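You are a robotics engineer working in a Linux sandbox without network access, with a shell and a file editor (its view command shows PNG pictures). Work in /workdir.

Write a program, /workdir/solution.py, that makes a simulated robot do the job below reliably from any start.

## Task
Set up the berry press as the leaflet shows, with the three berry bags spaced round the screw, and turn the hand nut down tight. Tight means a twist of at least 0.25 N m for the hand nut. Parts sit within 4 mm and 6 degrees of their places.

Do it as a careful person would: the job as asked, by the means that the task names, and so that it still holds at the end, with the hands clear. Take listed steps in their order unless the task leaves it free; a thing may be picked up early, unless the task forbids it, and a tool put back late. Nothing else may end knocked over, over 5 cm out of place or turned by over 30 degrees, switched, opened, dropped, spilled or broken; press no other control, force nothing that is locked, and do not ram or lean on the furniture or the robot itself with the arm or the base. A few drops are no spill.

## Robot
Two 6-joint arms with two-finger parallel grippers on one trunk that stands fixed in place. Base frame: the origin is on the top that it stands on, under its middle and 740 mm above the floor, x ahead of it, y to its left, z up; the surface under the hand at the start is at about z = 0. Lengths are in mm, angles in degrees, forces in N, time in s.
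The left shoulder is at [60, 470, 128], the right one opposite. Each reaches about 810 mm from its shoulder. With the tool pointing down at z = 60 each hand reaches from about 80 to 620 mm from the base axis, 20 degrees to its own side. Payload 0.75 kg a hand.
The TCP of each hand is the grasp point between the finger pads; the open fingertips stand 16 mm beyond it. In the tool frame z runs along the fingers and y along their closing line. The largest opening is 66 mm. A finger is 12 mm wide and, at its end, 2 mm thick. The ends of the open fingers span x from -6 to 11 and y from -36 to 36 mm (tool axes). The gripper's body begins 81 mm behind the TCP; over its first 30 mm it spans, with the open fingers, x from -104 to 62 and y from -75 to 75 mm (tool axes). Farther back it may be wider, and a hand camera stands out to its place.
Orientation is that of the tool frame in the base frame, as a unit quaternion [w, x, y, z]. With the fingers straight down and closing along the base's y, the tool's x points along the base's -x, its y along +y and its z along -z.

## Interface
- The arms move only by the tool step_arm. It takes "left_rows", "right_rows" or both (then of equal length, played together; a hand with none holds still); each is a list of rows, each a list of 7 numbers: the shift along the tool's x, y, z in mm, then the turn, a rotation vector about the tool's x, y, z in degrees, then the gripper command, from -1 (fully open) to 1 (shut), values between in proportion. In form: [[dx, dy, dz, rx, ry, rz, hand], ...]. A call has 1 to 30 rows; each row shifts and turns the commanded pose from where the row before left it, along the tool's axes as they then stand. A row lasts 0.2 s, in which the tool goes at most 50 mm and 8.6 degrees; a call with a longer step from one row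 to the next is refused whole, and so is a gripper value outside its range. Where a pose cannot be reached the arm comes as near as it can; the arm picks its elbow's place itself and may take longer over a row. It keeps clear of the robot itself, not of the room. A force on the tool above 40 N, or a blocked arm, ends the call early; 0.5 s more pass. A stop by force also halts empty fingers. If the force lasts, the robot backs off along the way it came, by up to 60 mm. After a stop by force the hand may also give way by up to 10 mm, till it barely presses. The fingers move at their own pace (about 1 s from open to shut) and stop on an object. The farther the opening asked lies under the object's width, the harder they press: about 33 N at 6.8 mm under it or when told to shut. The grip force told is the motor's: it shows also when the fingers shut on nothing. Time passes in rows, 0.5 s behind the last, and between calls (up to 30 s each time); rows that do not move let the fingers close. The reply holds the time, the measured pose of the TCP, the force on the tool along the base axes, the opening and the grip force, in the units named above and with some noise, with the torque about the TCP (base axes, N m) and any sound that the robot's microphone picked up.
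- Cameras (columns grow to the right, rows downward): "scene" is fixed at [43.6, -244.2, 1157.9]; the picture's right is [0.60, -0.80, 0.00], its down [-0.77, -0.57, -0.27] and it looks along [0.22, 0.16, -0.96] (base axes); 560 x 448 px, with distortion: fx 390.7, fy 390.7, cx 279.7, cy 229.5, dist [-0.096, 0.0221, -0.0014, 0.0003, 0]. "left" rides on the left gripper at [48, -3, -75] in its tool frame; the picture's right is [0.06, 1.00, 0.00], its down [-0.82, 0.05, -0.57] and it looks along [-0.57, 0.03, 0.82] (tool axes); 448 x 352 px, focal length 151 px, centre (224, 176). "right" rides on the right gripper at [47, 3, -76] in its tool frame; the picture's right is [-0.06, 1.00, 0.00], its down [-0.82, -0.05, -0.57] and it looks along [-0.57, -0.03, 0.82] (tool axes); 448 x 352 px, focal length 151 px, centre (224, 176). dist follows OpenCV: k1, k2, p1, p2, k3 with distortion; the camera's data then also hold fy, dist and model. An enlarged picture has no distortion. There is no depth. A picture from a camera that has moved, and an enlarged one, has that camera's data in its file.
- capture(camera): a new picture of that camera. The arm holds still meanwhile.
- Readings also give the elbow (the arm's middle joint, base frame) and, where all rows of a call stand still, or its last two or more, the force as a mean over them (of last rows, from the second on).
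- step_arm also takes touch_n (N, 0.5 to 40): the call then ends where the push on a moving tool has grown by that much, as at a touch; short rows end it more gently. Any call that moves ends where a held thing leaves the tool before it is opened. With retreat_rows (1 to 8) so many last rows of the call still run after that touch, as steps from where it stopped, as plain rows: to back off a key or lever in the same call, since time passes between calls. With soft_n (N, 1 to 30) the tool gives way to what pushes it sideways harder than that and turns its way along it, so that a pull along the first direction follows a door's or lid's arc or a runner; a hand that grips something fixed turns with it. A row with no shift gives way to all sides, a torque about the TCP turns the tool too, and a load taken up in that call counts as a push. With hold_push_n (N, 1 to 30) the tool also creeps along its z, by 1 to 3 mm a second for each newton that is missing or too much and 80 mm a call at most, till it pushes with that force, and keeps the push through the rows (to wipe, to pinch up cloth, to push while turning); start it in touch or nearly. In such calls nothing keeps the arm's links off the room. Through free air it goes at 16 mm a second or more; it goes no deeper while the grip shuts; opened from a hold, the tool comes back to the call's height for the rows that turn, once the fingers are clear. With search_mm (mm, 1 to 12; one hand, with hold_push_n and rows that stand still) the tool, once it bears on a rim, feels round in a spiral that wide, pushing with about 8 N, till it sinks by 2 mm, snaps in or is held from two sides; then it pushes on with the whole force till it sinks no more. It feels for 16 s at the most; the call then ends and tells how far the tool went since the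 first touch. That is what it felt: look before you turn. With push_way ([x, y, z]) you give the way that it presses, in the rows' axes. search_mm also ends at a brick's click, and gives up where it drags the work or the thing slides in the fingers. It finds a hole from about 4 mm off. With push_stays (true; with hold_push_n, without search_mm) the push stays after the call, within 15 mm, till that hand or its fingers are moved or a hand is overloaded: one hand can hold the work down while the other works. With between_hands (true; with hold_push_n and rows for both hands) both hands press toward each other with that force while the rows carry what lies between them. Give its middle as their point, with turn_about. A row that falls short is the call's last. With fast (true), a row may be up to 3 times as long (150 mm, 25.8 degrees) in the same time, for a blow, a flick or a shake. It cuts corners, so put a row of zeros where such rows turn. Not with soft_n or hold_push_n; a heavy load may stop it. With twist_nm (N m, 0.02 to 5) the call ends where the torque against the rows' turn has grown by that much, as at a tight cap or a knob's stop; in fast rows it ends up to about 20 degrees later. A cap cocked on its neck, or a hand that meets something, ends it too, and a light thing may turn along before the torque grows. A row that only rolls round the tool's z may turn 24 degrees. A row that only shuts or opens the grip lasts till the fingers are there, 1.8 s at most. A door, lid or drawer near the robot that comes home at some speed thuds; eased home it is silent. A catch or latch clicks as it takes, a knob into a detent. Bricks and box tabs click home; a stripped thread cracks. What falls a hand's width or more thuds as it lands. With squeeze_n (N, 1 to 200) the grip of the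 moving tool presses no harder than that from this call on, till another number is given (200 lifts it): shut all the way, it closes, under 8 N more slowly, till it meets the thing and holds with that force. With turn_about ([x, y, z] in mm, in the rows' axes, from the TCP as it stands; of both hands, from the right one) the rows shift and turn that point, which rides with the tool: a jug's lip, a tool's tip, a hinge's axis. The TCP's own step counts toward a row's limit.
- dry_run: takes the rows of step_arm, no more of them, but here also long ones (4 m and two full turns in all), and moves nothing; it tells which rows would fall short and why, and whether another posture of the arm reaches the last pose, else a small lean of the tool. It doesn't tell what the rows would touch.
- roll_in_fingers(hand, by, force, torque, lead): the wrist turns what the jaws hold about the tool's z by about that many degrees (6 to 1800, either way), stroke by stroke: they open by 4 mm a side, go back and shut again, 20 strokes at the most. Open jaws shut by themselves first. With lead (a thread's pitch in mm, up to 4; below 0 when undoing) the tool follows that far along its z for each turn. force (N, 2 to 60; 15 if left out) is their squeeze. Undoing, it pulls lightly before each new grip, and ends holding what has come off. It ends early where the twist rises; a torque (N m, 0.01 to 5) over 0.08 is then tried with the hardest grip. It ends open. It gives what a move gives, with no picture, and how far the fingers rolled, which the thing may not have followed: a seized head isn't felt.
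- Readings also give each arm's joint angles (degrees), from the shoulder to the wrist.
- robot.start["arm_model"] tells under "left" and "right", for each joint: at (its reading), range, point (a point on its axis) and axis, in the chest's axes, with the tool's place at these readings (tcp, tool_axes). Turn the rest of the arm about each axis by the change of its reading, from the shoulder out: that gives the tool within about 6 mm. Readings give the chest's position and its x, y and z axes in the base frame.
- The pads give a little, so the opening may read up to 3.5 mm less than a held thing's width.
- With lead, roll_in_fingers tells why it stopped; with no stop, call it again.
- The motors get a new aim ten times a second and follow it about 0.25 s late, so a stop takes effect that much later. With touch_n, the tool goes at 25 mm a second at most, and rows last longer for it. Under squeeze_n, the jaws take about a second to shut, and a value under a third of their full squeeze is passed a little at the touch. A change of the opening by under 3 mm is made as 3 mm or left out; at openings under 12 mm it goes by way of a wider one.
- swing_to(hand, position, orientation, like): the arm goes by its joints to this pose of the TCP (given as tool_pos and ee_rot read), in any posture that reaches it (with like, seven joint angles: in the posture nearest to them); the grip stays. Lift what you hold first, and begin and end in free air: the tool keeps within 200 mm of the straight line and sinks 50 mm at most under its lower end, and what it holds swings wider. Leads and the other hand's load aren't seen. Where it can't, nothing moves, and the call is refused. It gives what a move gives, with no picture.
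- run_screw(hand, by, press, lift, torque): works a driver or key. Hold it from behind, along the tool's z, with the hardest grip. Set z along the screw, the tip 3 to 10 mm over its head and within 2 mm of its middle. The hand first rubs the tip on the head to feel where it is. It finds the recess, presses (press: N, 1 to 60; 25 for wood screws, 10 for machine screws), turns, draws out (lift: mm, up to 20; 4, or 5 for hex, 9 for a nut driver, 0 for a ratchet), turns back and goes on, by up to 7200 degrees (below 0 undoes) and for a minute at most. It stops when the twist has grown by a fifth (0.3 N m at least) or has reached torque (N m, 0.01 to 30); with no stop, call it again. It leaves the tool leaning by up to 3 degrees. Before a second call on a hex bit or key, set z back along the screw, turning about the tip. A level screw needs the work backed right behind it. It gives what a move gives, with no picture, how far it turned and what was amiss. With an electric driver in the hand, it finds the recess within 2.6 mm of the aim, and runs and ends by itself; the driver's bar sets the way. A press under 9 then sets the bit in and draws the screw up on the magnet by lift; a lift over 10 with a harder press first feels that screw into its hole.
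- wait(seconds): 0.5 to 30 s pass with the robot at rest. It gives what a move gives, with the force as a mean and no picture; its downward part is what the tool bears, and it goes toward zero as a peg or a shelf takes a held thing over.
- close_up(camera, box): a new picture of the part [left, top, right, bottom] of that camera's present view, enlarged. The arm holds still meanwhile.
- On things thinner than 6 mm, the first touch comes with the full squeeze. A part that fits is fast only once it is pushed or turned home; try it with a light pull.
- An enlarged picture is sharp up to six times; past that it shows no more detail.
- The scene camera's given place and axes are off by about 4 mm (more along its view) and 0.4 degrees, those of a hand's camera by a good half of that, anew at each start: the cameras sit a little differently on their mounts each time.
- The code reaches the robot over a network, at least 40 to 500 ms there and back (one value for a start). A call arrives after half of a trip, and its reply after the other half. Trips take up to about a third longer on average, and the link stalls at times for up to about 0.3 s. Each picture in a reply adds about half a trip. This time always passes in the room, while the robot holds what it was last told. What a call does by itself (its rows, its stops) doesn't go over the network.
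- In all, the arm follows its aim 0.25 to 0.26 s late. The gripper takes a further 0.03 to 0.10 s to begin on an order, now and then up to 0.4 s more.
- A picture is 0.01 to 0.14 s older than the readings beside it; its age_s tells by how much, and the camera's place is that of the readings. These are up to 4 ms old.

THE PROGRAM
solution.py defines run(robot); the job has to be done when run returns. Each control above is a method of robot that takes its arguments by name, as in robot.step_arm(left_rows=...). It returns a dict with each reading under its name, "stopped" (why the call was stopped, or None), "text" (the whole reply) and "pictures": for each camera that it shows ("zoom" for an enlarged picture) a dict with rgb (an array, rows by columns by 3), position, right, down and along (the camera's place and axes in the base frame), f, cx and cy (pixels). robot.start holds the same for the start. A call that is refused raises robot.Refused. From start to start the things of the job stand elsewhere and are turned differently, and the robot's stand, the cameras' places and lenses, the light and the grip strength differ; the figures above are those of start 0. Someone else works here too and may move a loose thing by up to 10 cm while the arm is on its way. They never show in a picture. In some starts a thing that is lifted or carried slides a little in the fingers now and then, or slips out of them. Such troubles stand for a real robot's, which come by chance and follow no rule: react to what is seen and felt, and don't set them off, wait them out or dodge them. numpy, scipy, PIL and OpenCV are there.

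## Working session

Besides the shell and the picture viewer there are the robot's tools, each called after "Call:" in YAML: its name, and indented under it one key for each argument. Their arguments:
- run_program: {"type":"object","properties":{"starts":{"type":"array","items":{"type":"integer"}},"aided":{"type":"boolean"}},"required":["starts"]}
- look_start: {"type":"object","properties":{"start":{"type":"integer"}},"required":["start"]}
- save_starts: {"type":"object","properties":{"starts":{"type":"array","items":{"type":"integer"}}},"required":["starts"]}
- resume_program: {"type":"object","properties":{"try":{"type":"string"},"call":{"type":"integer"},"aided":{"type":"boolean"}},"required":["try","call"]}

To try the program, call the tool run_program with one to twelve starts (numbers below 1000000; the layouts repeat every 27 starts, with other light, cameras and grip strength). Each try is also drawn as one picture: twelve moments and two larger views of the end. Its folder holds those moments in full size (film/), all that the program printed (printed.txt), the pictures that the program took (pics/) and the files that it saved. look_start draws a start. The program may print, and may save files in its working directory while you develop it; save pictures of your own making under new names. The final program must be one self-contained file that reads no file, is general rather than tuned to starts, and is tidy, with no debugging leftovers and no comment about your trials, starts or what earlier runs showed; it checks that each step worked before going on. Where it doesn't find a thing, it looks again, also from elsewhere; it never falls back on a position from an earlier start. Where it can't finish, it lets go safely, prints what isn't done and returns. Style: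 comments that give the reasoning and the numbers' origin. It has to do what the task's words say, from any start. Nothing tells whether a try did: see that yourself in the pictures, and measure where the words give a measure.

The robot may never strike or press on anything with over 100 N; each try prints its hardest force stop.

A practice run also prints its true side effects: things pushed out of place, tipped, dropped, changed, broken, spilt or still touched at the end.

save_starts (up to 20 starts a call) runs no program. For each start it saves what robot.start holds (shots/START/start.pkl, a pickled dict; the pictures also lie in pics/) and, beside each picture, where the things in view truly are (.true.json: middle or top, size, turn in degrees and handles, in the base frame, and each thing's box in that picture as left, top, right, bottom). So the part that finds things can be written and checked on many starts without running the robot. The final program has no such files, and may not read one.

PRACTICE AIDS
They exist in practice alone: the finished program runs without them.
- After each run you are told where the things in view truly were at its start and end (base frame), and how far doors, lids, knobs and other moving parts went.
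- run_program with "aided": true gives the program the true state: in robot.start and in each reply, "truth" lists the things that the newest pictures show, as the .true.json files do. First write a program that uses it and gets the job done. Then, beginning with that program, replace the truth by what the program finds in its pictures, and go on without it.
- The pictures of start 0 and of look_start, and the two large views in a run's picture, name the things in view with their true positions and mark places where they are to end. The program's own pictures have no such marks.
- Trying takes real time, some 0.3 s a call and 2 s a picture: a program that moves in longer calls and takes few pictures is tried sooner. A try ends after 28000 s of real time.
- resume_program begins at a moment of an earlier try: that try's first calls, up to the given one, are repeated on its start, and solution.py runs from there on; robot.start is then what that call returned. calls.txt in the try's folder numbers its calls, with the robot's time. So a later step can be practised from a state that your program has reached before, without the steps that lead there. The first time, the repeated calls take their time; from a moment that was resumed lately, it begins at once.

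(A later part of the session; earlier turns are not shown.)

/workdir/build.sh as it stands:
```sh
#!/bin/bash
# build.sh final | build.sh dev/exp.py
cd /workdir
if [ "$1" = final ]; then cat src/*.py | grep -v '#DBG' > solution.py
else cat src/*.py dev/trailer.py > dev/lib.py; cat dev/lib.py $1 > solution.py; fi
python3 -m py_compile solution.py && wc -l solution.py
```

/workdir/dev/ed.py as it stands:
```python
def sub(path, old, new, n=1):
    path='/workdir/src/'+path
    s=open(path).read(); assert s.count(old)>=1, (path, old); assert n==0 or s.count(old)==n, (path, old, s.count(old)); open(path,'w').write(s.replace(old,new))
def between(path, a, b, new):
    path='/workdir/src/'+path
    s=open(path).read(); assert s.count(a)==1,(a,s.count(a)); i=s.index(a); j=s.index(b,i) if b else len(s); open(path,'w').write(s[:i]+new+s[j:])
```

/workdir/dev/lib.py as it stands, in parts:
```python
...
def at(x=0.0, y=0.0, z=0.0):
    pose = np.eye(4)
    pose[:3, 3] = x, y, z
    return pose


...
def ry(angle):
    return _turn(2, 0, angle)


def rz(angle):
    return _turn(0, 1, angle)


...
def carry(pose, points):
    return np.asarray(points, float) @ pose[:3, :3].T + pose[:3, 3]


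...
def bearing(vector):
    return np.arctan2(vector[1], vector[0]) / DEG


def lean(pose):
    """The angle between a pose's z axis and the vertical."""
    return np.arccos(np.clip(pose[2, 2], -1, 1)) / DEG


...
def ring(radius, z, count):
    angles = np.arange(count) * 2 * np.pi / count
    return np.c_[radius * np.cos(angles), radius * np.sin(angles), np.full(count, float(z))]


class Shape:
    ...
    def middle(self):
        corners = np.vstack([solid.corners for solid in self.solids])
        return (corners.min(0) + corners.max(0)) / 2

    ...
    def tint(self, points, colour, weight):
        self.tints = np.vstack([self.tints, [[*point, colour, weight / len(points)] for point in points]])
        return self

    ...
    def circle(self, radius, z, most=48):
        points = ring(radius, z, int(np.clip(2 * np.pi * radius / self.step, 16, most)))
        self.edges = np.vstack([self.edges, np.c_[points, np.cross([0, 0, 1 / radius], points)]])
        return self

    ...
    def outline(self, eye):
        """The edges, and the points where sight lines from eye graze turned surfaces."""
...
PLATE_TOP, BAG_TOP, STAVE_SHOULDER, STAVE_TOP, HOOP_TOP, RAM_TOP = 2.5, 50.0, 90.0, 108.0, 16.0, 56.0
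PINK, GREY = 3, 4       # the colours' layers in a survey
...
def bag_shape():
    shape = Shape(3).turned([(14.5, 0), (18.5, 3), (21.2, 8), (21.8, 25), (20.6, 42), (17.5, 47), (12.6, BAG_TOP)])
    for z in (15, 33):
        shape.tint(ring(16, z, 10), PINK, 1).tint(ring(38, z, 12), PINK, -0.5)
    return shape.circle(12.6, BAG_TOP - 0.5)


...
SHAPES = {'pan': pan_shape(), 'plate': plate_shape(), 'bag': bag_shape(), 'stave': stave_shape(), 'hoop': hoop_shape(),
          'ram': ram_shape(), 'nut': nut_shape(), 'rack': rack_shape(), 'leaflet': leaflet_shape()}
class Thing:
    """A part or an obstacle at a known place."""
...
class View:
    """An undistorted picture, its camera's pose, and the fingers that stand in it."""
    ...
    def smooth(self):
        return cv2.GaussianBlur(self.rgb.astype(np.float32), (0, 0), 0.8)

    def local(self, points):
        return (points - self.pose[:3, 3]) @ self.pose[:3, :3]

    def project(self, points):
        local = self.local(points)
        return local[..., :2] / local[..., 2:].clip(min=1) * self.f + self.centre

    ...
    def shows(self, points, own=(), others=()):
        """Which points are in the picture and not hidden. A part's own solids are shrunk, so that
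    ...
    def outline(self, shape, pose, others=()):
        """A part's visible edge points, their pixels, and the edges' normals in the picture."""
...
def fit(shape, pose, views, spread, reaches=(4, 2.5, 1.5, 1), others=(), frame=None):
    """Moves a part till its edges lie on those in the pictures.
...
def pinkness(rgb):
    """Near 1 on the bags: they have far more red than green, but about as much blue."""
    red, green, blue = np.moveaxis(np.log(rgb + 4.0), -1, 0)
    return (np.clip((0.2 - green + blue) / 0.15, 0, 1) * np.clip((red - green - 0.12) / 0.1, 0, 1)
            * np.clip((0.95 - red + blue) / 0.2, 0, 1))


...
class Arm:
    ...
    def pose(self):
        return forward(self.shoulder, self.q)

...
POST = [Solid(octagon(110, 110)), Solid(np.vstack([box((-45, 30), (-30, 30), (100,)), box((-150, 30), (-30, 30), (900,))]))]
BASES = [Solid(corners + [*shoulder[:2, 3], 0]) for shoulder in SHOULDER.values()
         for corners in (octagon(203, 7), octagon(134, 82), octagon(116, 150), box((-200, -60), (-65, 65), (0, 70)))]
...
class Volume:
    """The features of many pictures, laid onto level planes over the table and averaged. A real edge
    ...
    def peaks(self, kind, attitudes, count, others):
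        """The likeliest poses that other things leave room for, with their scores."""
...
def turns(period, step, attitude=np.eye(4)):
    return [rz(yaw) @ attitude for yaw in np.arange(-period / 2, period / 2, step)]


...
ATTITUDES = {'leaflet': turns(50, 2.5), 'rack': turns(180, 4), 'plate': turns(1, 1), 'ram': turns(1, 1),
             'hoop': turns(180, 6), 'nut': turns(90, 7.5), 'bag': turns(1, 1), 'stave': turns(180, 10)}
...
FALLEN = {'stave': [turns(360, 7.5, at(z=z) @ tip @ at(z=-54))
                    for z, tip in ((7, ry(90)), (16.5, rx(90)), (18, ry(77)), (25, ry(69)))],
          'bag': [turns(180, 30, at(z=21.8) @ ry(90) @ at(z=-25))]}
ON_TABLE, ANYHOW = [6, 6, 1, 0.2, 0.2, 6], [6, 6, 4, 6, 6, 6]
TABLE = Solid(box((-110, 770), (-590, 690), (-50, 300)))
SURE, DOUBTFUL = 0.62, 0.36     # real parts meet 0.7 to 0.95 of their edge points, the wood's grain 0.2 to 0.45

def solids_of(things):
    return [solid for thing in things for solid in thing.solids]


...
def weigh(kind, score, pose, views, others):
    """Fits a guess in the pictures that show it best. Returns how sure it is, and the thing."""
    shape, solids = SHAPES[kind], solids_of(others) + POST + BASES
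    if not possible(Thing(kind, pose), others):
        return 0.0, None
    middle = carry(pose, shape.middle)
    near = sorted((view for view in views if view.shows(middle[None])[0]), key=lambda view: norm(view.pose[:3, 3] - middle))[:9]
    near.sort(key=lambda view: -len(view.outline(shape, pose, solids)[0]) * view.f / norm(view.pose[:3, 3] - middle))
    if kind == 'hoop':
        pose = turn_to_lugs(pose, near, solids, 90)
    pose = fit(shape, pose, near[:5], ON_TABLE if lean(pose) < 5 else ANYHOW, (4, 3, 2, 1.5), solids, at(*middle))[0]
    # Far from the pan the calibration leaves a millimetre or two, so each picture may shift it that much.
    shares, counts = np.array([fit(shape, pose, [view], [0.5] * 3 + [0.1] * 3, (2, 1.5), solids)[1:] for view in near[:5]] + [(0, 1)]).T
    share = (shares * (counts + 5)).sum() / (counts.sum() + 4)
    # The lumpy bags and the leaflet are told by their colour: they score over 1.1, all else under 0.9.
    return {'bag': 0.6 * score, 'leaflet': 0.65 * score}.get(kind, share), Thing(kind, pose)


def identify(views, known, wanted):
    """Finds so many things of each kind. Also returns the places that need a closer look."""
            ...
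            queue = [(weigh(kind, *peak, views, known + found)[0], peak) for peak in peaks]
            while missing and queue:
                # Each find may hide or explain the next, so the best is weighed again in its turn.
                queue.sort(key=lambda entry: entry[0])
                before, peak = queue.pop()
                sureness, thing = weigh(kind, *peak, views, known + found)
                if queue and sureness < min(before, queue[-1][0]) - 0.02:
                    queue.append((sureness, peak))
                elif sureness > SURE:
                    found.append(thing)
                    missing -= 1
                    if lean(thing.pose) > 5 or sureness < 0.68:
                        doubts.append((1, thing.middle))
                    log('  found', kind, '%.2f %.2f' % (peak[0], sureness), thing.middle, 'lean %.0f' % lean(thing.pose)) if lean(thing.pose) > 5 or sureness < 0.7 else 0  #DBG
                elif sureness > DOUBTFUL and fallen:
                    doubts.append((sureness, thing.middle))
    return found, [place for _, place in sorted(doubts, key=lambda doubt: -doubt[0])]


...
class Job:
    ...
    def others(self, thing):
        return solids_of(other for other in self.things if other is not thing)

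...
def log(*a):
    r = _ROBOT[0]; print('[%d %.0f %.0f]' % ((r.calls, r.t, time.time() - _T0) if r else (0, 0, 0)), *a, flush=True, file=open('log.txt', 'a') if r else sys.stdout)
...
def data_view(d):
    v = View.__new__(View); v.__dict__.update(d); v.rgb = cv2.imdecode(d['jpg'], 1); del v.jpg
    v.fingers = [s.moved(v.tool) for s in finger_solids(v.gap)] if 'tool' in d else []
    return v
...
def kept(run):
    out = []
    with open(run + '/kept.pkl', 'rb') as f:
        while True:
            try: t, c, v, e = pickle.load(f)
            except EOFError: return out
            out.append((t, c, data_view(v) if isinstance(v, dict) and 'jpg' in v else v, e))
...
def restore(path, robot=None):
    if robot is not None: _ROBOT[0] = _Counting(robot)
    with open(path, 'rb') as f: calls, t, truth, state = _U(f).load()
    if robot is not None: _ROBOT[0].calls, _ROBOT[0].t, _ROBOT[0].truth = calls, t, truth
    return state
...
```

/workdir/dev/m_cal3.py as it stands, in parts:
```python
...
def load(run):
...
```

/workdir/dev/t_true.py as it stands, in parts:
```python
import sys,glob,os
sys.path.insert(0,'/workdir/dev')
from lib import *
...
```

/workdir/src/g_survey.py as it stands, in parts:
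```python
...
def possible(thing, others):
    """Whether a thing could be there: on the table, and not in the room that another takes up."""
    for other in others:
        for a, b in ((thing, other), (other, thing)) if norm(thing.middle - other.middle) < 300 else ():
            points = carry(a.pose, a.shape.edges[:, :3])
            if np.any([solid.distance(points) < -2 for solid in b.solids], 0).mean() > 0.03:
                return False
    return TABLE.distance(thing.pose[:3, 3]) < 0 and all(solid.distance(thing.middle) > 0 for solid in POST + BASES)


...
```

```bash
cd /workdir; python3 - <<'EOF'
import sys; sys.path.insert(0,'/workdir/dev')
from ed import *
sub('b_shapes.py',"[(14.5, 0), (18.5, 3), (21.2, 8), (21.8, 25), (20.6, 42), (17.5, 47), (12.6, BAG_TOP)]","[(17, 0), (20.3, 4.5), (21.6, 12), (21.6, 30), (20.7, 38), (18.7, 44), (12.6, BAG_TOP)]")
sub('b_shapes.py',"return shape.circle(12.6, BAG_TOP - 0.5)","return shape.circle(17, 0).circle(12.6, BAG_TOP - 0.3)")
EOF
./build.sh dev/x_none.py; cd dev; cat t_sur2.py; cat > t_b4.py <<'EOF'
from lib import *
import time
S=SHAPES['bag']
def silhouette(pose, views, others):
    out=[]
    for v in views:
        pts,pix,nor=v.outline(S,pose,others)
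        if len(pts)<5: continue
        E=ConvexHull(v.project(carry(pose,S.solids[0].corners))).equations
        sc=v.f/v.local(pts)[:,2].mean()
        d=pix@E[:,:2].T+E[:,2]; rim=d.max(1)>-0.7*sc; n=E[d.argmax(1),:2][rim]; pix=pix[rim]
        pk=pinkness(v.smooth()); w=max(1.5*sc,1.5)
        s=cv2.remap(np.float32(pk),np.float32([pix-w*n,pix+w*n]),None,cv2.INTER_LINEAR) if len(pix) else np.zeros((2,0))
        out+=list(s[0]-s[1])
    return np.sum(out)/(len(out)+5)
run=sys.argv[1]
K=kept('../runs/'+run); calls=sorted({c for t,c,v,e in K if t=='survey'})
L=open('../runs/'+run+'/log.txt').read().split('\n')
import re
for call in calls[:int(sys.argv[2])]:
    views=[v for t,c,v,e in K if t=='survey' and c==call]
    line=[l for l in L if l.startswith('[%d '%call) and ' things ' in l][0]
    for m in re.findall(r'bag \[([^\]]*)\]',line):
        m=np.array([float(x) for x in m.split()]); t0=time.time()
        near=sorted((v for v in views if v.shows(m[None])[0]),key=lambda v:norm(v.pose[:3,3]-m))[:5]
        res=[]
        for k,g in enumerate([at(*m[:2])]+[at(*m[:2],21.5)@rz(y)@ry(95)@at(z=-25) for y in range(0,360,45)]):
            p,sh,n=fit(S,g,near,[6,6,1,.2,.2,20],(6,4,3,2,1.5),(),at(*m)); res.append((silhouette(p,near,()),sh,round(bearing(p[:,2]))))
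        print(call,m,'stand %.2f/%.2f'%res[0][:2],' '.join('%.2f/%.2f@%d'%r for r in sorted(res[1:])[::-1][:4]),'%.1fs'%(time.time()-t0))
EOF
python3 t_b4.py 047_start0 6; python3 t_b4.py 047_start5 1; python3 t_b4.py 047_start13 1;  python3 t_b4.py 047_start10 1
```

```text
1887 solution.py
from lib import *
import lib,glob
for run in sys.argv[1:]:
    job=restore('../runs/%s/ck_00.pkl'%run); V=[]
    with open('../runs/%s/kept.pkl'%run,'rb') as f:
        while len(V)<72:
            t,c,v,e=pickle.load(f)
            if t=='survey': V.append(data_view(v))
    seen={}
    def spy(kind,score,pose,views,others,_w=weigh):
        s,t=_w(kind,score,pose,views,others)
        if t: seen.setdefault(kind,{})[tuple(carry(pose,SHAPES[kind].middle).round()[:2])]=(s,score,t.middle)
        return s,t
    lib.weigh=spy; lib.log=lambda *a:None; t0=time.time()
    found,doubts=identify(V,[Thing('pan',job.pan.pose)],dict(leaflet=1,rack=1,plate=1,ram=1,hoop=1,nut=1,bag=3,stave=10))
    out=''
    for kind,d in seen.items():
        tr=np.array([t.middle for t in job.loose if t.kind==kind]+[[0,0,999]])
        good=[max([(s,sc) for s,sc,m in d.values() if norm(m-x)<12],default=(0,0)) for x in tr[:-1]]
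        bad=[(s,sc) for s,sc,m in d.values() if norm(tr-m,axis=1).min()>=30]
        out+=' %s %.2f(%.2f)/%.2f(%.2f)'%(kind[:4],*min(good,default=(9,9)),*max(bad,default=(0,0)))
    print(run[:3],run[9:],len(found),out,'%.0fs'%(time.time()-t0),flush=True)
152 [467. 140.  25.] stand 0.52/0.77 0.31/0.33@-4 0.27/0.39@-43 0.25/0.40@178 0.22/0.40@132 0.5s
152 [479. 320.  25.] stand 0.54/0.55 0.25/0.36@3 0.20/0.32@-179 0.20/0.30@131 0.16/0.33@-140 0.5s
152 [468.  33.  25.] stand 0.49/0.76 0.23/0.42@-174 0.21/0.44@134 0.20/0.43@88 0.20/0.37@45 0.5s
280 [448.  74.  25.] stand 0.28/0.38 0.58/0.81@104 0.36/0.47@-90 0.30/0.48@-48 0.29/0.46@136 0.5s
280 [478. 320.  25.] stand 0.53/0.63 0.22/0.37@0 0.20/0.35@-178 0.18/0.36@134 0.15/0.36@42 0.5s
280 [467. 139.  25.] stand 0.56/0.81 0.28/0.37@3 0.26/0.46@-48 0.23/0.44@133 0.22/0.38@179 0.5s
387 [446.  76.  24.] stand 0.22/0.45 0.59/0.83@104 0.38/0.49@-90 0.36/0.52@133 0.35/0.44@-50 0.5s
387 [479. 320.  25.] stand 0.40/0.45 0.22/0.34@-1 0.21/0.31@-178 0.19/0.29@135 0.16/0.34@-47 0.5s
387 [465. 141.  26.] stand 0.57/0.77 0.30/0.44@133 0.25/0.47@89 0.25/0.41@-46 0.20/0.37@-179 0.5s
497 [446.  75.  25.] stand 0.26/0.43 0.40/0.61@-89 0.25/0.41@-48 0.18/0.42@136 0.18/0.39@85 0.5s
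497 [469. 137.  25.] stand 0.56/0.75 0.30/0.32@135 0.28/0.45@-46 0.21/0.40@-4 0.20/0.39@179 0.5s
497 [479. 320.  25.] stand 0.49/0.45 0.25/0.38@0 0.20/0.34@178 0.18/0.40@43 0.17/0.35@136 0.5s
644 [444.  72.  25.] stand 0.28/0.45 0.35/0.57@-89 0.30/0.40@91 0.28/0.42@-49 0.26/0.47@-4 0.5s
752 [441.  79.  24.] stand 0.27/0.44 0.52/0.80@101 0.33/0.54@-89 0.28/0.45@-50 0.25/0.49@139 0.6s
153 [208. 223.  25.] stand 0.65/0.85 0.33/0.46@77 0.26/0.49@144 0.19/0.40@-92 0.18/0.45@-134 0.5s
153 [129. 142.  26.] stand 0.66/0.79 0.26/0.51@134 0.25/0.49@94 0.20/0.42@-136 0.20/0.49@-90 0.5s
153 [126.  -9.  25.] stand 0.66/0.82 0.21/0.40@-86 0.19/0.43@96 0.15/0.37@-133 0.15/0.39@135 0.5s
158 [143. 146.  25.] stand 0.89/0.76 0.43/0.51@91 0.40/0.38@43 0.34/0.41@7 0.31/0.44@-88 0.5s
158 [ 94. 222.  25.] stand 0.46/0.46 0.35/0.43@-178 0.34/0.41@137 0.31/0.40@-41 0.30/0.40@95 0.5s
158 [234. 414.  26.] stand 0.87/0.70 0.29/0.43@-179 0.27/0.38@139 0.23/0.47@42 0.19/0.40@91 0.5s
153 [222.  63.  24.] stand 0.92/0.77 0.38/0.42@-91 0.35/0.38@92 0.25/0.42@-180 0.24/0.31@-46 0.6s
153 [146. 100.  25.] stand 0.47/0.48 0.37/0.48@-84 0.36/0.46@90 0.32/0.41@-39 0.28/0.50@128 0.5s
153 [161. -93.  25.] stand 0.02/0.42 0.32/0.33@142 0.30/0.29@-41 0.26/0.42@177 0.25/0.34@1 0.6s
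```

```bash
cd /workdir/dev; cat > t_b5.py <<'EOF'
from lib import *
import time,re,lib
S=SHAPES['bag']
sm=View.smooth
def hues(v):
    r,g,b=np.moveaxis(np.log(sm(v)+4),-1,0); return np.float32(np.dstack([b-g,0.5*(r-g),0*g])*60)
def pink(v):
    p=pinkness(sm(v)); return np.float32(np.dstack([p,0*p,0*p])*60)
mode=sys.argv[1]; View.smooth={'h':hues,'p':pink,'g':sm}[mode]
for run,nn in (('047_start0',6),('047_start5',1),('047_start13',1),('047_start10',1),('040_start2',1),('040_start11',1)):
  K=kept('../runs/'+run); calls=sorted({c for t,c,v,e in K if t=='survey'})
  L=open('../runs/'+run+'/log.txt').read().split('\n'); o=[]
  for call in calls[:nn]:
    views=[v for t,c,v,e in K if t=='survey' and c==call]
    line=[l for l in L if l.startswith('[%d '%call) and ' things ' in l][0]
    for m in re.findall(r'bag \[([^\]]*)\]',line):
        m=np.array([float(x) for x in m.split()]); t0=time.time()
        near=sorted((v for v in views if v.shows(m[None])[0]),key=lambda v:norm(v.pose[:3,3]-m))[:5]
        res=[]
        for k,g in enumerate([at(*m[:2])]+[at(*m[:2],21.5)@rz(y)@ry(95)@at(z=-25) for y in range(0,360,45)]):
            p,sh,n=fit(S,g,near,[6,6,1,.2,.2,20],(9,6,4,3,2,1.5),(),at(*m))
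            shares, counts = np.array([fit(S, p, [v], [0.5] * 3 + [0.1] * 3, (2, 1.5))[1:] for v in near]).T
            res.append(((shares * (counts + 5)).sum() / (counts.sum() + 4),round(bearing(p[:,2]))))
        b=sorted(res[1:])[::-1]
        o.append('%.2f/%.2f'%(res[0][0],b[0][0]) if not (run=='047_start0' and call>200 and abs(m[1]-75)<10) else 'L[%.2f/'%res[0][0]+' '.join('%.2f@%d'%r for r in b[:3])+']')
  print(mode,run,' '.join(o))
EOF
python3 t_b5.py h & python3 t_b5.py p; wait; python3 t_b5.py g
```

```text
h 047_start0 0.43/0.42 0.31/0.29 0.62/0.36 L[0.24/0.67@106 0.57@114 0.51@-77] 0.42/0.28 0.44/0.36 L[0.21/0.65@102 0.64@110 0.51@-75] 0.42/0.29 0.46/0.36 L[0.19/0.72@103 0.57@-77 0.52@-68] 0.42/0.43 0.32/0.34 L[0.24/0.72@104 0.65@109 0.53@-74] L[0.25/0.68@99 0.63@107 0.49@-72]
h 047_start5 0.44/0.35 0.46/0.35 0.37/0.39
h 047_start13 0.42/0.37 0.31/0.32 0.28/0.29
h 047_start10 0.48/0.27 0.39/0.29 0.30/0.29
h 040_start2 0.32/0.32 0.43/0.29 0.45/0.36
h 040_start11 0.39/0.29 0.45/0.34 0.43/0.25
p 047_start0 0.41/0.41 0.27/0.30 0.32/0.41 L[0.26/0.63@106 0.53@-74 0.43@-59] 0.21/0.26 0.44/0.39 L[0.29/0.64@107 0.53@-71 0.37@-57] 0.28/0.29 0.44/0.36 L[0.25/0.54@-71 0.43@99 0.36@-52] 0.45/0.40 0.27/0.28 L[0.27/0.47@-76 0.43@98 0.34@-51] L[0.27/0.58@103 0.47@-79 0.37@-54]
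p 047_start5 0.32/0.37 0.24/0.38 0.33/0.28
p 047_start13 0.45/0.40 0.40/0.34 0.34/0.28
p 047_start10 0.49/0.30 0.30/0.32 0.37/0.29
p 040_start2 0.32/0.37 0.34/0.35 0.43/0.34
p 040_start11 0.40/0.28 0.45/0.32 0.44/0.26
g 047_start0 0.78/0.44 0.58/0.41 0.78/0.48 L[0.41/0.82@104 0.50@-90 0.48@44] 0.66/0.39 0.82/0.47 L[0.43/0.85@104 0.54@130 0.51@-87] 0.63/0.38 0.75/0.48 L[0.44/0.63@-87 0.43@-50 0.43@179] 0.76/0.46 0.64/0.43 L[0.43/0.58@-89 0.48@-5 0.46@-51] L[0.45/0.81@101 0.59@-87 0.48@133]
g 047_start5 0.84/0.53 0.83/0.54 0.84/0.50
g 047_start13 0.81/0.51 0.74/0.43 0.70/0.51
g 047_start10 0.76/0.44 0.82/0.51 0.70/0.44
g 040_start2 0.76/0.46 0.46/0.43 0.85/0.51
g 040_start11 0.77/0.40 0.90/0.42 0.75/0.44
```

```bash
cd /workdir; python3 - <<'EOF'
import sys; sys.path.insert(0,'/workdir/dev')
from ed import *
sub('g_survey.py',"""          'bag': [turns(180, 30, at(z=21.8) @ ry(90) @ at(z=-25))]}""","""          'bag': [[attitude] for attitude in turns(360, 20, at(z=21.5) @ ry(93) @ at(z=-25))]}""")
sub('g_survey.py',"""    # The lumpy bags and the leaflet are told by their colour: they score over 1.1, all else under 0.9.
    return {'bag': 0.6 * score, 'leaflet': 0.65 * score}.get(kind, share), Thing(kind, pose)""",
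"""    # The lumpy bags and the leaflet are told by their colour: they score over 1.1, all else under 0.9.
    # A bag's outline tells how it stands or lies: 0.6 to 0.9 of it is met in the right attitude, 0.45 in others.
    return {'bag': 0.6 * min(score, 1.05) + 0.3 * (share - 0.45), 'leaflet': 0.65 * score}.get(kind, share), Thing(kind, pose)""")
sub('g_survey.py',"""                elif sureness > SURE:""","""                elif sureness > (CLEAR if kind in FALLEN and not fallen else SURE):""")
sub('g_survey.py',"""lean(thing.pose) > 5 or sureness < 0.68:""","""lean(thing.pose) > 5 or sureness < CLEAR:""")
sub('g_survey.py',"""SURE, DOUBTFUL = 0.62, 0.36     # real""","""CLEAR, SURE, DOUBTFUL = 0.68, 0.62, 0.36     # real""")
EOF
./build.sh dev/x_none.py; cd dev; cat > t_b6.py <<'EOF'
from lib import *
import lib
run=sys.argv[1]
job=restore('../runs/%s/ck_00.pkl'%run)
K=kept('../runs/'+run); calls=sorted({c for t,c,v,e in K if t=='survey'})
for call in calls[eval('slice(%s)'%sys.argv[2])]:
    V=[v for t,c,v,e in K if t=='survey' and c==call]
    rec=[]
    def spy(kind,score,pose,views,others,_w=weigh):
        s,t=_w(kind,score,pose,views,others)
        if t and kind=='bag': rec.append((round(s,2),round(score,2),t.middle.round().tolist(),round(lean(t.pose)),round(bearing(t.pose[:,2]))))
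        return s,t
    lib.weigh=spy; lib.log=lambda *a:None; t0=time.time()
    found,doubts=identify(V,[Thing('pan',job.pan.pose)],dict(leaflet=1,rack=1,plate=0,ram=0,hoop=0,nut=0,bag=3 if call<520 else 1,stave=0))
    print(call,[(t.middle.round().tolist(),round(lean(t.pose)),round(bearing(t.pose[:,2]))) for t in found if t.kind=='bag'],len(doubts),len(rec),'%.0fs'%(time.time()-t0))
    print('   ',[tuple(map(str,r)) for r in sorted(set(map(lambda r:(float(r[0]),float(r[1]),tuple(r[2]),r[3],r[4]),rec)))[::-1] if abs(r[2][1]-75)<15][:3])
EOF
python3 t_b6.py 047_start0 0,5 & python3 t_b6.py 047_start0 5,11; wait
```

```text
1888 solution.py
152 [([468.0, 34.0, 26.0], 0, -19), ([465.0, 141.0, 25.0], 0, 17), ([481.0, 321.0, 20.0], 92, 19)] 1 47 24s
    []
280 [([448.0, 76.0, 20.0], 95, 104), ([450.0, 73.0, 20.0], 94, -64), ([470.0, 139.0, 22.0], 93, -21)] 3 89 27s
    [('0.73', '1.3700000047683716', '(448.0, 76.0, 20.0)', '95', '104'), ('0.68', '1.3799999952316284', '(448.0, 75.0, 20.0)', '88', '115'), ('0.67', '1.4199999570846558', '(451.0, 72.0, 20.0)', '94', '-64')]
387 [([466.0, 140.0, 25.0], 0, -5), ([447.0, 79.0, 21.0], 96, 105), ([450.0, 76.0, 21.0], 90, -102)] 2 69 25s
    [('0.75', '1.399999976158142', '(447.0, 79.0, 21.0)', '96', '105'), ('0.68', '1.4299999475479126', '(447.0, 76.0, 20.0)', '95', '-64'), ('0.68', '1.3799999952316284', '(446.0, 79.0, 20.0)', '90', '116')]
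497 [([465.0, 141.0, 25.0], 0, -28), ([445.0, 81.0, 20.0], 95, 104), ([447.0, 78.0, 21.0], 89, -63)] 2 69 22s
    [('0.73', '1.3700000047683716', '(445.0, 81.0, 20.0)', '95', '104'), ('0.67', '1.350000023841858', '(446.0, 81.0, 20.0)', '91', '115'), ('0.66', '1.409999966621399', '(447.0, 79.0, 21.0)', '89', '-63')]
644 [([443.0, 78.0, 21.0], 95, 105)] 1 43 19s
    [('0.73', '1.399999976158142', '(443.0, 78.0, 21.0)', '95', '105'), ('0.69', '1.409999966621399', '(444.0, 77.0, 20.0)', '92', '114'), ('0.68', '1.399999976158142', '(444.0, 75.0, 22.0)', '90', '-81')]
752 [([441.0, 82.0, 20.0], 95, 101)] 1 43 24s
    [('0.74', '1.409999966621399', '(441.0, 82.0, 20.0)', '95', '101'), ('0.69', '1.4900000095367432', '(443.0, 79.0, 21.0)', '96', '-64'), ('0.66', '1.409999966621399', '(442.0, 83.0, 20.0)', '91', '116')]
860 [([447.0, 83.0, 20.0], 96, 106)] 1 43 23s
    [('0.71', '1.4199999570846558', '(447.0, 83.0, 20.0)', '96', '106'), ('0.67', '1.440000057220459', '(448.0, 80.0, 21.0)', '94', '-64'), ('0.67', '1.409999966621399', '(447.0, 83.0, 19.0)', '93', '117')]
967 [([447.0, 82.0, 21.0], 95, 108)] 1 43 21s
    [('0.73', '1.399999976158142', '(447.0, 82.0, 21.0)', '95', '108'), ('0.71', '1.4199999570846558', '(447.0, 82.0, 20.0)', '94', '112'), ('0.71', '1.4199999570846558', '(447.0, 80.0, 21.0)', '90', '-74')]
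1075 [([447.0, 80.0, 20.0], 95, 107)] 1 43 20s
    [('0.74', '1.409999966621399', '(447.0, 80.0, 20.0)', '95', '107'), ('0.72', '1.399999976158142', '(447.0, 80.0, 20.0)', '95', '110'), ('0.71', '1.409999966621399', '(447.0, 78.0, 22.0)', '90', '-76')]
1183 [([446.0, 78.0, 20.0], 99, 101)] 1 43 20s
    [('0.7', '1.4299999475479126', '(446.0, 78.0, 20.0)', '99', '101'), ('0.69', '1.4600000381469727', '(447.0, 74.0, 20.0)', '96', '-66'), ('0.69', '1.399999976158142', '(446.0, 75.0, 22.0)', '89', '-76')]
1291 [([445.0, 82.0, 21.0], 96, 101)] 1 43 18s
    [('0.72', '1.3899999856948853', '(445.0, 82.0, 21.0)', '96', '101'), ('0.67', '1.4500000476837158', '(446.0, 79.0, 20.0)', '95', '-65'), ('0.67', '1.3899999856948853', '(445.0, 82.0, 20.0)', '91', '116')]
```

```bash
cd /workdir; python3 - <<'EOF'
import sys; sys.path.insert(0,'/workdir/dev')
from ed import *
sub('g_survey.py',"""    # A bag's outline tells how it stands or lies: 0.6 to 0.9 of it is met in the right attitude, 0.45 in others.
    return {'bag': 0.6 * min(score, 1.05) + 0.3 * (share - 0.45), 'leaflet': 0.65 * score}.get(kind, share), Thing(kind, pose)""",
"""    # A bag's outline tells how it stands or lies: 0.6 to 0.9 of it is met in the right attitude. A wrong
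    # one meets 0.45, and the luckiest of the many lying ones 0.55.
    bag = 0.6 * min(score, 1.05) + 0.5 * (share - (0.55 if lean(pose) > 5 else 0.45))
    return {'bag': bag, 'leaflet': 0.65 * score}.get(kind, share), Thing(kind, pose)""")
sub('g_survey.py',"""            points = carry(a.pose, a.shape.edges[:, :3])
""","""            points = carry(a.pose, np.vstack([a.shape.edges[:, :3], a.shape.tints[a.shape.tints[:, 4] > 0, :3]]))
""")
EOF
./build.sh dev/x_none.py; cd dev; python3 t_b6.py 047_start0 0,4 | grep -v "^   " & python3 t_sur2.py 047_start0 047_start5 047_start13 047_start10 040_start2 040_start11; wait
```

```text
1890 solution.py
047 0 18  leaf 0.82(1.27)/0.51(0.78) rack 0.94(0.37)/0.75(0.26) plat 0.96(0.58)/0.23(0.13) ram 0.95(0.26)/0.34(0.06) hoop 0.88(0.18)/0.24(0.06) nut 0.92(0.20)/0.34(0.06) bag 0.59(1.56)/0.09(0.11) stav 0.79(0.13)/0.32(0.08) 32s
047 5 19  leaf 0.74(1.14)/0.47(0.73) rack 0.97(0.31)/0.74(0.23) plat 0.95(0.58)/0.33(0.13) ram 0.94(0.27)/0.40(0.06) hoop 0.91(0.18)/0.25(0.08) nut 0.83(0.16)/0.00(0.00) bag 0.75(1.64)/-0.05(0.12) stav 0.86(0.15)/0.28(0.09) 15s
047 13 19  leaf 0.78(1.20)/0.57(0.87) rack 0.97(0.36)/0.77(0.26) plat 0.97(0.61)/0.38(0.15) ram 0.95(0.26)/0.33(0.06) hoop 0.81(0.16)/0.24(0.07) nut 0.84(0.18)/0.37(0.07) bag 0.65(1.82)/0.03(0.11) stav 0.78(0.16)/0.42(0.08) 35s
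152 [([468.0, 34.0, 26.0], 0, -19), ([465.0, 141.0, 25.0], 0, 17)] 19 84 23s
280 [([448.0, 76.0, 20.0], 95, 104), ([467.0, 139.0, 26.0], 0, 49)] 21 121 25s
387 [([466.0, 140.0, 25.0], 0, -5), ([447.0, 79.0, 21.0], 96, 105), ([479.0, 320.0, 25.0], 0, -133)] 2 66 22s
497 [([465.0, 141.0, 25.0], 0, -28), ([445.0, 81.0, 20.0], 95, 104), ([479.0, 320.0, 25.0], 0, 88)] 2 67 22s
047 10 16  leaf 0.81(1.24)/0.46(0.70) rack 0.95(0.31)/0.73(0.22) plat 0.96(0.57)/0.33(0.27) ram 0.94(0.28)/0.30(0.06) hoop 0.84(0.16)/0.23(0.08) nut 0.87(0.19)/0.00(0.00) bag 0.58(1.50)/0.06(0.18) stav 0.80(0.17)/0.36(0.09) 36s
040 2 19  leaf 0.82(1.26)/0.48(0.74) rack 0.97(0.32)/0.69(0.24) plat 0.94(0.61)/0.00(0.00) ram 0.95(0.31)/0.31(0.05) hoop 0.80(0.16)/0.24(0.08) nut 0.85(0.18)/0.24(0.07) bag 0.65(1.79)/0.06(0.12) stav 0.80(0.13)/0.43(0.11) 31s
040 11 18  leaf 0.77(1.19)/0.55(0.85) rack 0.97(0.35)/0.70(0.25) plat 0.95(0.58)/0.39(0.25) ram 0.95(0.28)/0.28(0.07) hoop 0.91(0.20)/0.00(0.00) nut 0.88(0.15)/0.22(0.07) bag 0.58(1.48)/0.04(0.15) stav 0.71(0.13)/0.46(0.10) 32s
```

```bash
cd /workdir; python3 - <<'EOF'
import sys; sys.path.insert(0,'/workdir/dev')
from ed import *
sub('b_shapes.py',"""    for z in (15, 33):
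        shape.tint(ring(16, z, 10), PINK, 1).tint(ring(38, z, 12), PINK, -0.5)
""","""    for radius, z in ((19, 8), (20.5, 23), (20.5, 33), (16, 45)):
        shape.tint(ring(radius, z, 12), PINK, 0.5)
""")
sub('g_survey.py',"""            points = carry(a.pose, np.vstack([a.shape.edges[:, :3], a.shape.tints[a.shape.tints[:, 4] > 0, :3]]))
""","""            points = carry(a.pose, np.vstack([a.shape.edges[:, :3], a.shape.tints[a.shape.tints[:, 4] > 0, :3]]))
""")
EOF
./build.sh dev/x_none.py; cd dev; cat > t_b7.py <<'EOF'
from lib import *
import lib
for run in sys.argv[1:]:
    job=restore('../runs/%s/ck_00.pkl'%run); V=[]
    with open('../runs/%s/kept.pkl'%run,'rb') as f:
        while len(V)<72:
            t,c,v,e=pickle.load(f)
            if t=='survey': V.append(data_view(v))
    known=[Thing(t.kind,t.pose) for t in [job.pan]+job.loose if t.kind not in ('bag','stave')]
    vol=Volume(V,solids_of([known[0]])+POST+BASES); o=[]
    for sc,p in vol.peaks('bag',ATTITUDES['bag'],4,known):
        s,t=weigh('bag',sc,p,V,known); o.append('%.2f sh %.2f d%.0f'%(sc,(s-0.6*min(sc,1.05))*2+0.45,norm(t.pose[:2,3]-p[:2,3])))
    print(run,' | '.join(o),flush=True)
EOF
python3 t_b7.py 047_start0 047_start5 047_start13 047_start10 040_start2 & python3 t_b7.py 040_start11 040_start12 040_start18 039_start1 039_start3 039_start4 039_start7; wait
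```

```text
1890 solution.py
040_start11 1.78 sh 0.74 d1 | 1.72 sh 0.71 d1 | 1.72 sh 0.75 d1 | 0.20 sh 0.39 d1
047_start0 1.44 sh 0.74 d1 | 1.39 sh 0.82 d1 | 1.36 sh 0.61 d1 | 0.11 sh 0.32 d1
040_start12 1.71 sh 0.78 d1 | 1.69 sh 0.87 d1 | 1.59 sh 0.85 d0 | 0.17 sh 0.34 d1
047_start5 1.51 sh 0.84 d1 | 1.50 sh 0.84 d1 | 1.47 sh 0.69 d1 | 0.12 sh 0.25 d1
040_start18 1.75 sh 0.82 d0 | 1.69 sh 0.78 d0 | 1.47 sh 0.73 d1 | 0.14 sh 0.25 d1
047_start13 1.76 sh 0.75 d1 | 1.69 sh 0.78 d2 | 1.56 sh 0.77 d1 | 0.15 sh 0.35 d0
039_start1 1.61 sh 0.89 d1 | 1.54 sh 0.73 d2 | 1.38 sh 0.84 d1 | 0.14 sh 0.37 d1
047_start10 1.75 sh 0.82 d0 | 1.73 sh 0.71 d1 | 1.72 sh 0.80 d2 | 0.19 sh 0.31 d1
039_start3 1.74 sh 0.91 d0 | 1.65 sh 0.80 d1 | 1.65 sh 0.75 d1 | 0.15 sh 0.38 d1
040_start2 1.69 sh 0.74 d0 | 1.68 sh 0.84 d0 | 1.65 sh 0.77 d1 | 0.11 sh 0.34 d1
039_start4 1.73 sh 0.82 d1 | 1.71 sh 0.83 d1 | 1.70 sh 0.85 d1 | 0.13 sh 0.24 d0
039_start7 1.73 sh 0.75 d1 | 1.68 sh 0.69 d1 | 1.59 sh 0.81 d1 | 0.13 sh 0.31 d3
```

```bash
cd /workdir/dev; python3 t_b6.py 047_start0 0,5 | cut -c1-250 & python3 t_b6.py 047_start0 5,11 | cut -c1-250; wait
```

```text
152 [([467.0, 34.0, 25.0], 0, 36), ([465.0, 141.0, 25.0], 0, 12), ([476.0, 320.0, 25.0], 0, 40)] 0 7 9s
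    []
280 [([465.0, 141.0, 25.0], 0, -102), ([475.0, 321.0, 25.0], 0, 56), ([448.0, 76.0, 21.0], 95, 104)] 1 46 21s
    [('0.77', '1.3899999856948853', '(448.0, 76.0, 21.0)', '95', '104'), ('0.69', '1.340000033378601', '(449.0, 73.0, 21.0)', '91', '-76'), ('0.65', '1.409999966621399', '(451.0, 72.0, 20.0)', '94', '-64')]
387 [([465.0, 141.0, 25.0], 0, -107), ([475.0, 321.0, 25.0], 0, -6), ([446.0, 79.0, 20.0], 95, 104)] 1 46 21s
    [('0.78', '1.3899999856948853', '(446.0, 79.0, 20.0)', '95', '104'), ('0.73', '1.3600000143051147', '(447.0, 76.0, 20.0)', '85', '-76'), ('0.69', '1.440000057220459', '(448.0, 76.0, 20.0)', '93', '-65')]
497 [([465.0, 141.0, 25.0], 0, -32), ([475.0, 321.0, 25.0], 0, 89), ([445.0, 81.0, 20.0], 95, 105)] 1 46 21s
    [('0.74', '1.399999976158142', '(445.0, 81.0, 20.0)', '95', '105'), ('0.72', '1.3700000047683716', '(446.0, 78.0, 21.0)', '88', '-76'), ('0.64', '1.3899999856948853', '(445.0, 81.0, 20.0)', '89', '118')]
644 [([443.0, 78.0, 21.0], 96, 105)] 1 43 19s
    [('0.75', '1.2899999618530273', '(443.0, 78.0, 21.0)', '96', '105'), ('0.68', '1.3600000143051147', '(444.0, 74.0, 21.0)', '94', '-64'), ('0.68', '1.2699999809265137', '(444.0, 75.0, 22.0)', '91', '-78')]
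752 [([441.0, 82.0, 20.0], 95, 101)] 1 43 20s
    [('0.76', '1.2799999713897705', '(441.0, 82.0, 20.0)', '95', '101'), ('0.7', '1.2799999713897705', '(441.0, 80.0, 22.0)', '90', '-81'), ('0.68', '1.3799999952316284', '(442.0, 79.0, 21.0)', '96', '-65')]
860 [([447.0, 83.0, 20.0], 96, 108)] 1 43 21s
    [('0.73', '1.3700000047683716', '(447.0, 83.0, 20.0)', '96', '108'), ('0.7', '1.3600000143051147', '(447.0, 80.0, 22.0)', '89', '-73'), ('0.68', '1.399999976158142', '(446.0, 82.0, 20.0)', '93', '116')]
967 [([447.0, 82.0, 21.0], 95, 108)] 1 43 20s
    [('0.76', '1.340000033378601', '(447.0, 82.0, 21.0)', '95', '108'), ('0.71', '1.3600000143051147', '(447.0, 82.0, 20.0)', '96', '112'), ('0.71', '1.350000023841858', '(447.0, 80.0, 21.0)', '90', '-74')]
1075 [([447.0, 81.0, 21.0], 94, 106)] 1 43 20s
    [('0.78', '1.350000023841858', '(447.0, 81.0, 21.0)', '94', '106'), ('0.72', '1.3600000143051147', '(447.0, 78.0, 22.0)', '90', '-76'), ('0.69', '1.4299999475479126', '(448.0, 77.0, 21.0)', '94', '-65')]
1183 [([446.0, 77.0, 21.0], 95, 106)] 1 43 18s
    [('0.75', '1.3799999952316284', '(446.0, 77.0, 21.0)', '95', '106'), ('0.69', '1.350000023841858', '(446.0, 75.0, 22.0)', '88', '-75'), ('0.65', '1.3899999856948853', '(446.0, 77.0, 20.0)', '89', '118')]
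1291 [([445.0, 82.0, 20.0], 96, 101)] 1 43 15s
    [('0.73', '1.3200000524520874', '(445.0, 82.0, 20.0)', '96', '101'), ('0.68', '1.2799999713897705', '(444.0, 80.0, 22.0)', '88', '-79'), ('0.65', '1.3700000047683716', '(446.0, 79.0, 20.0)', '95', '-65')]
```

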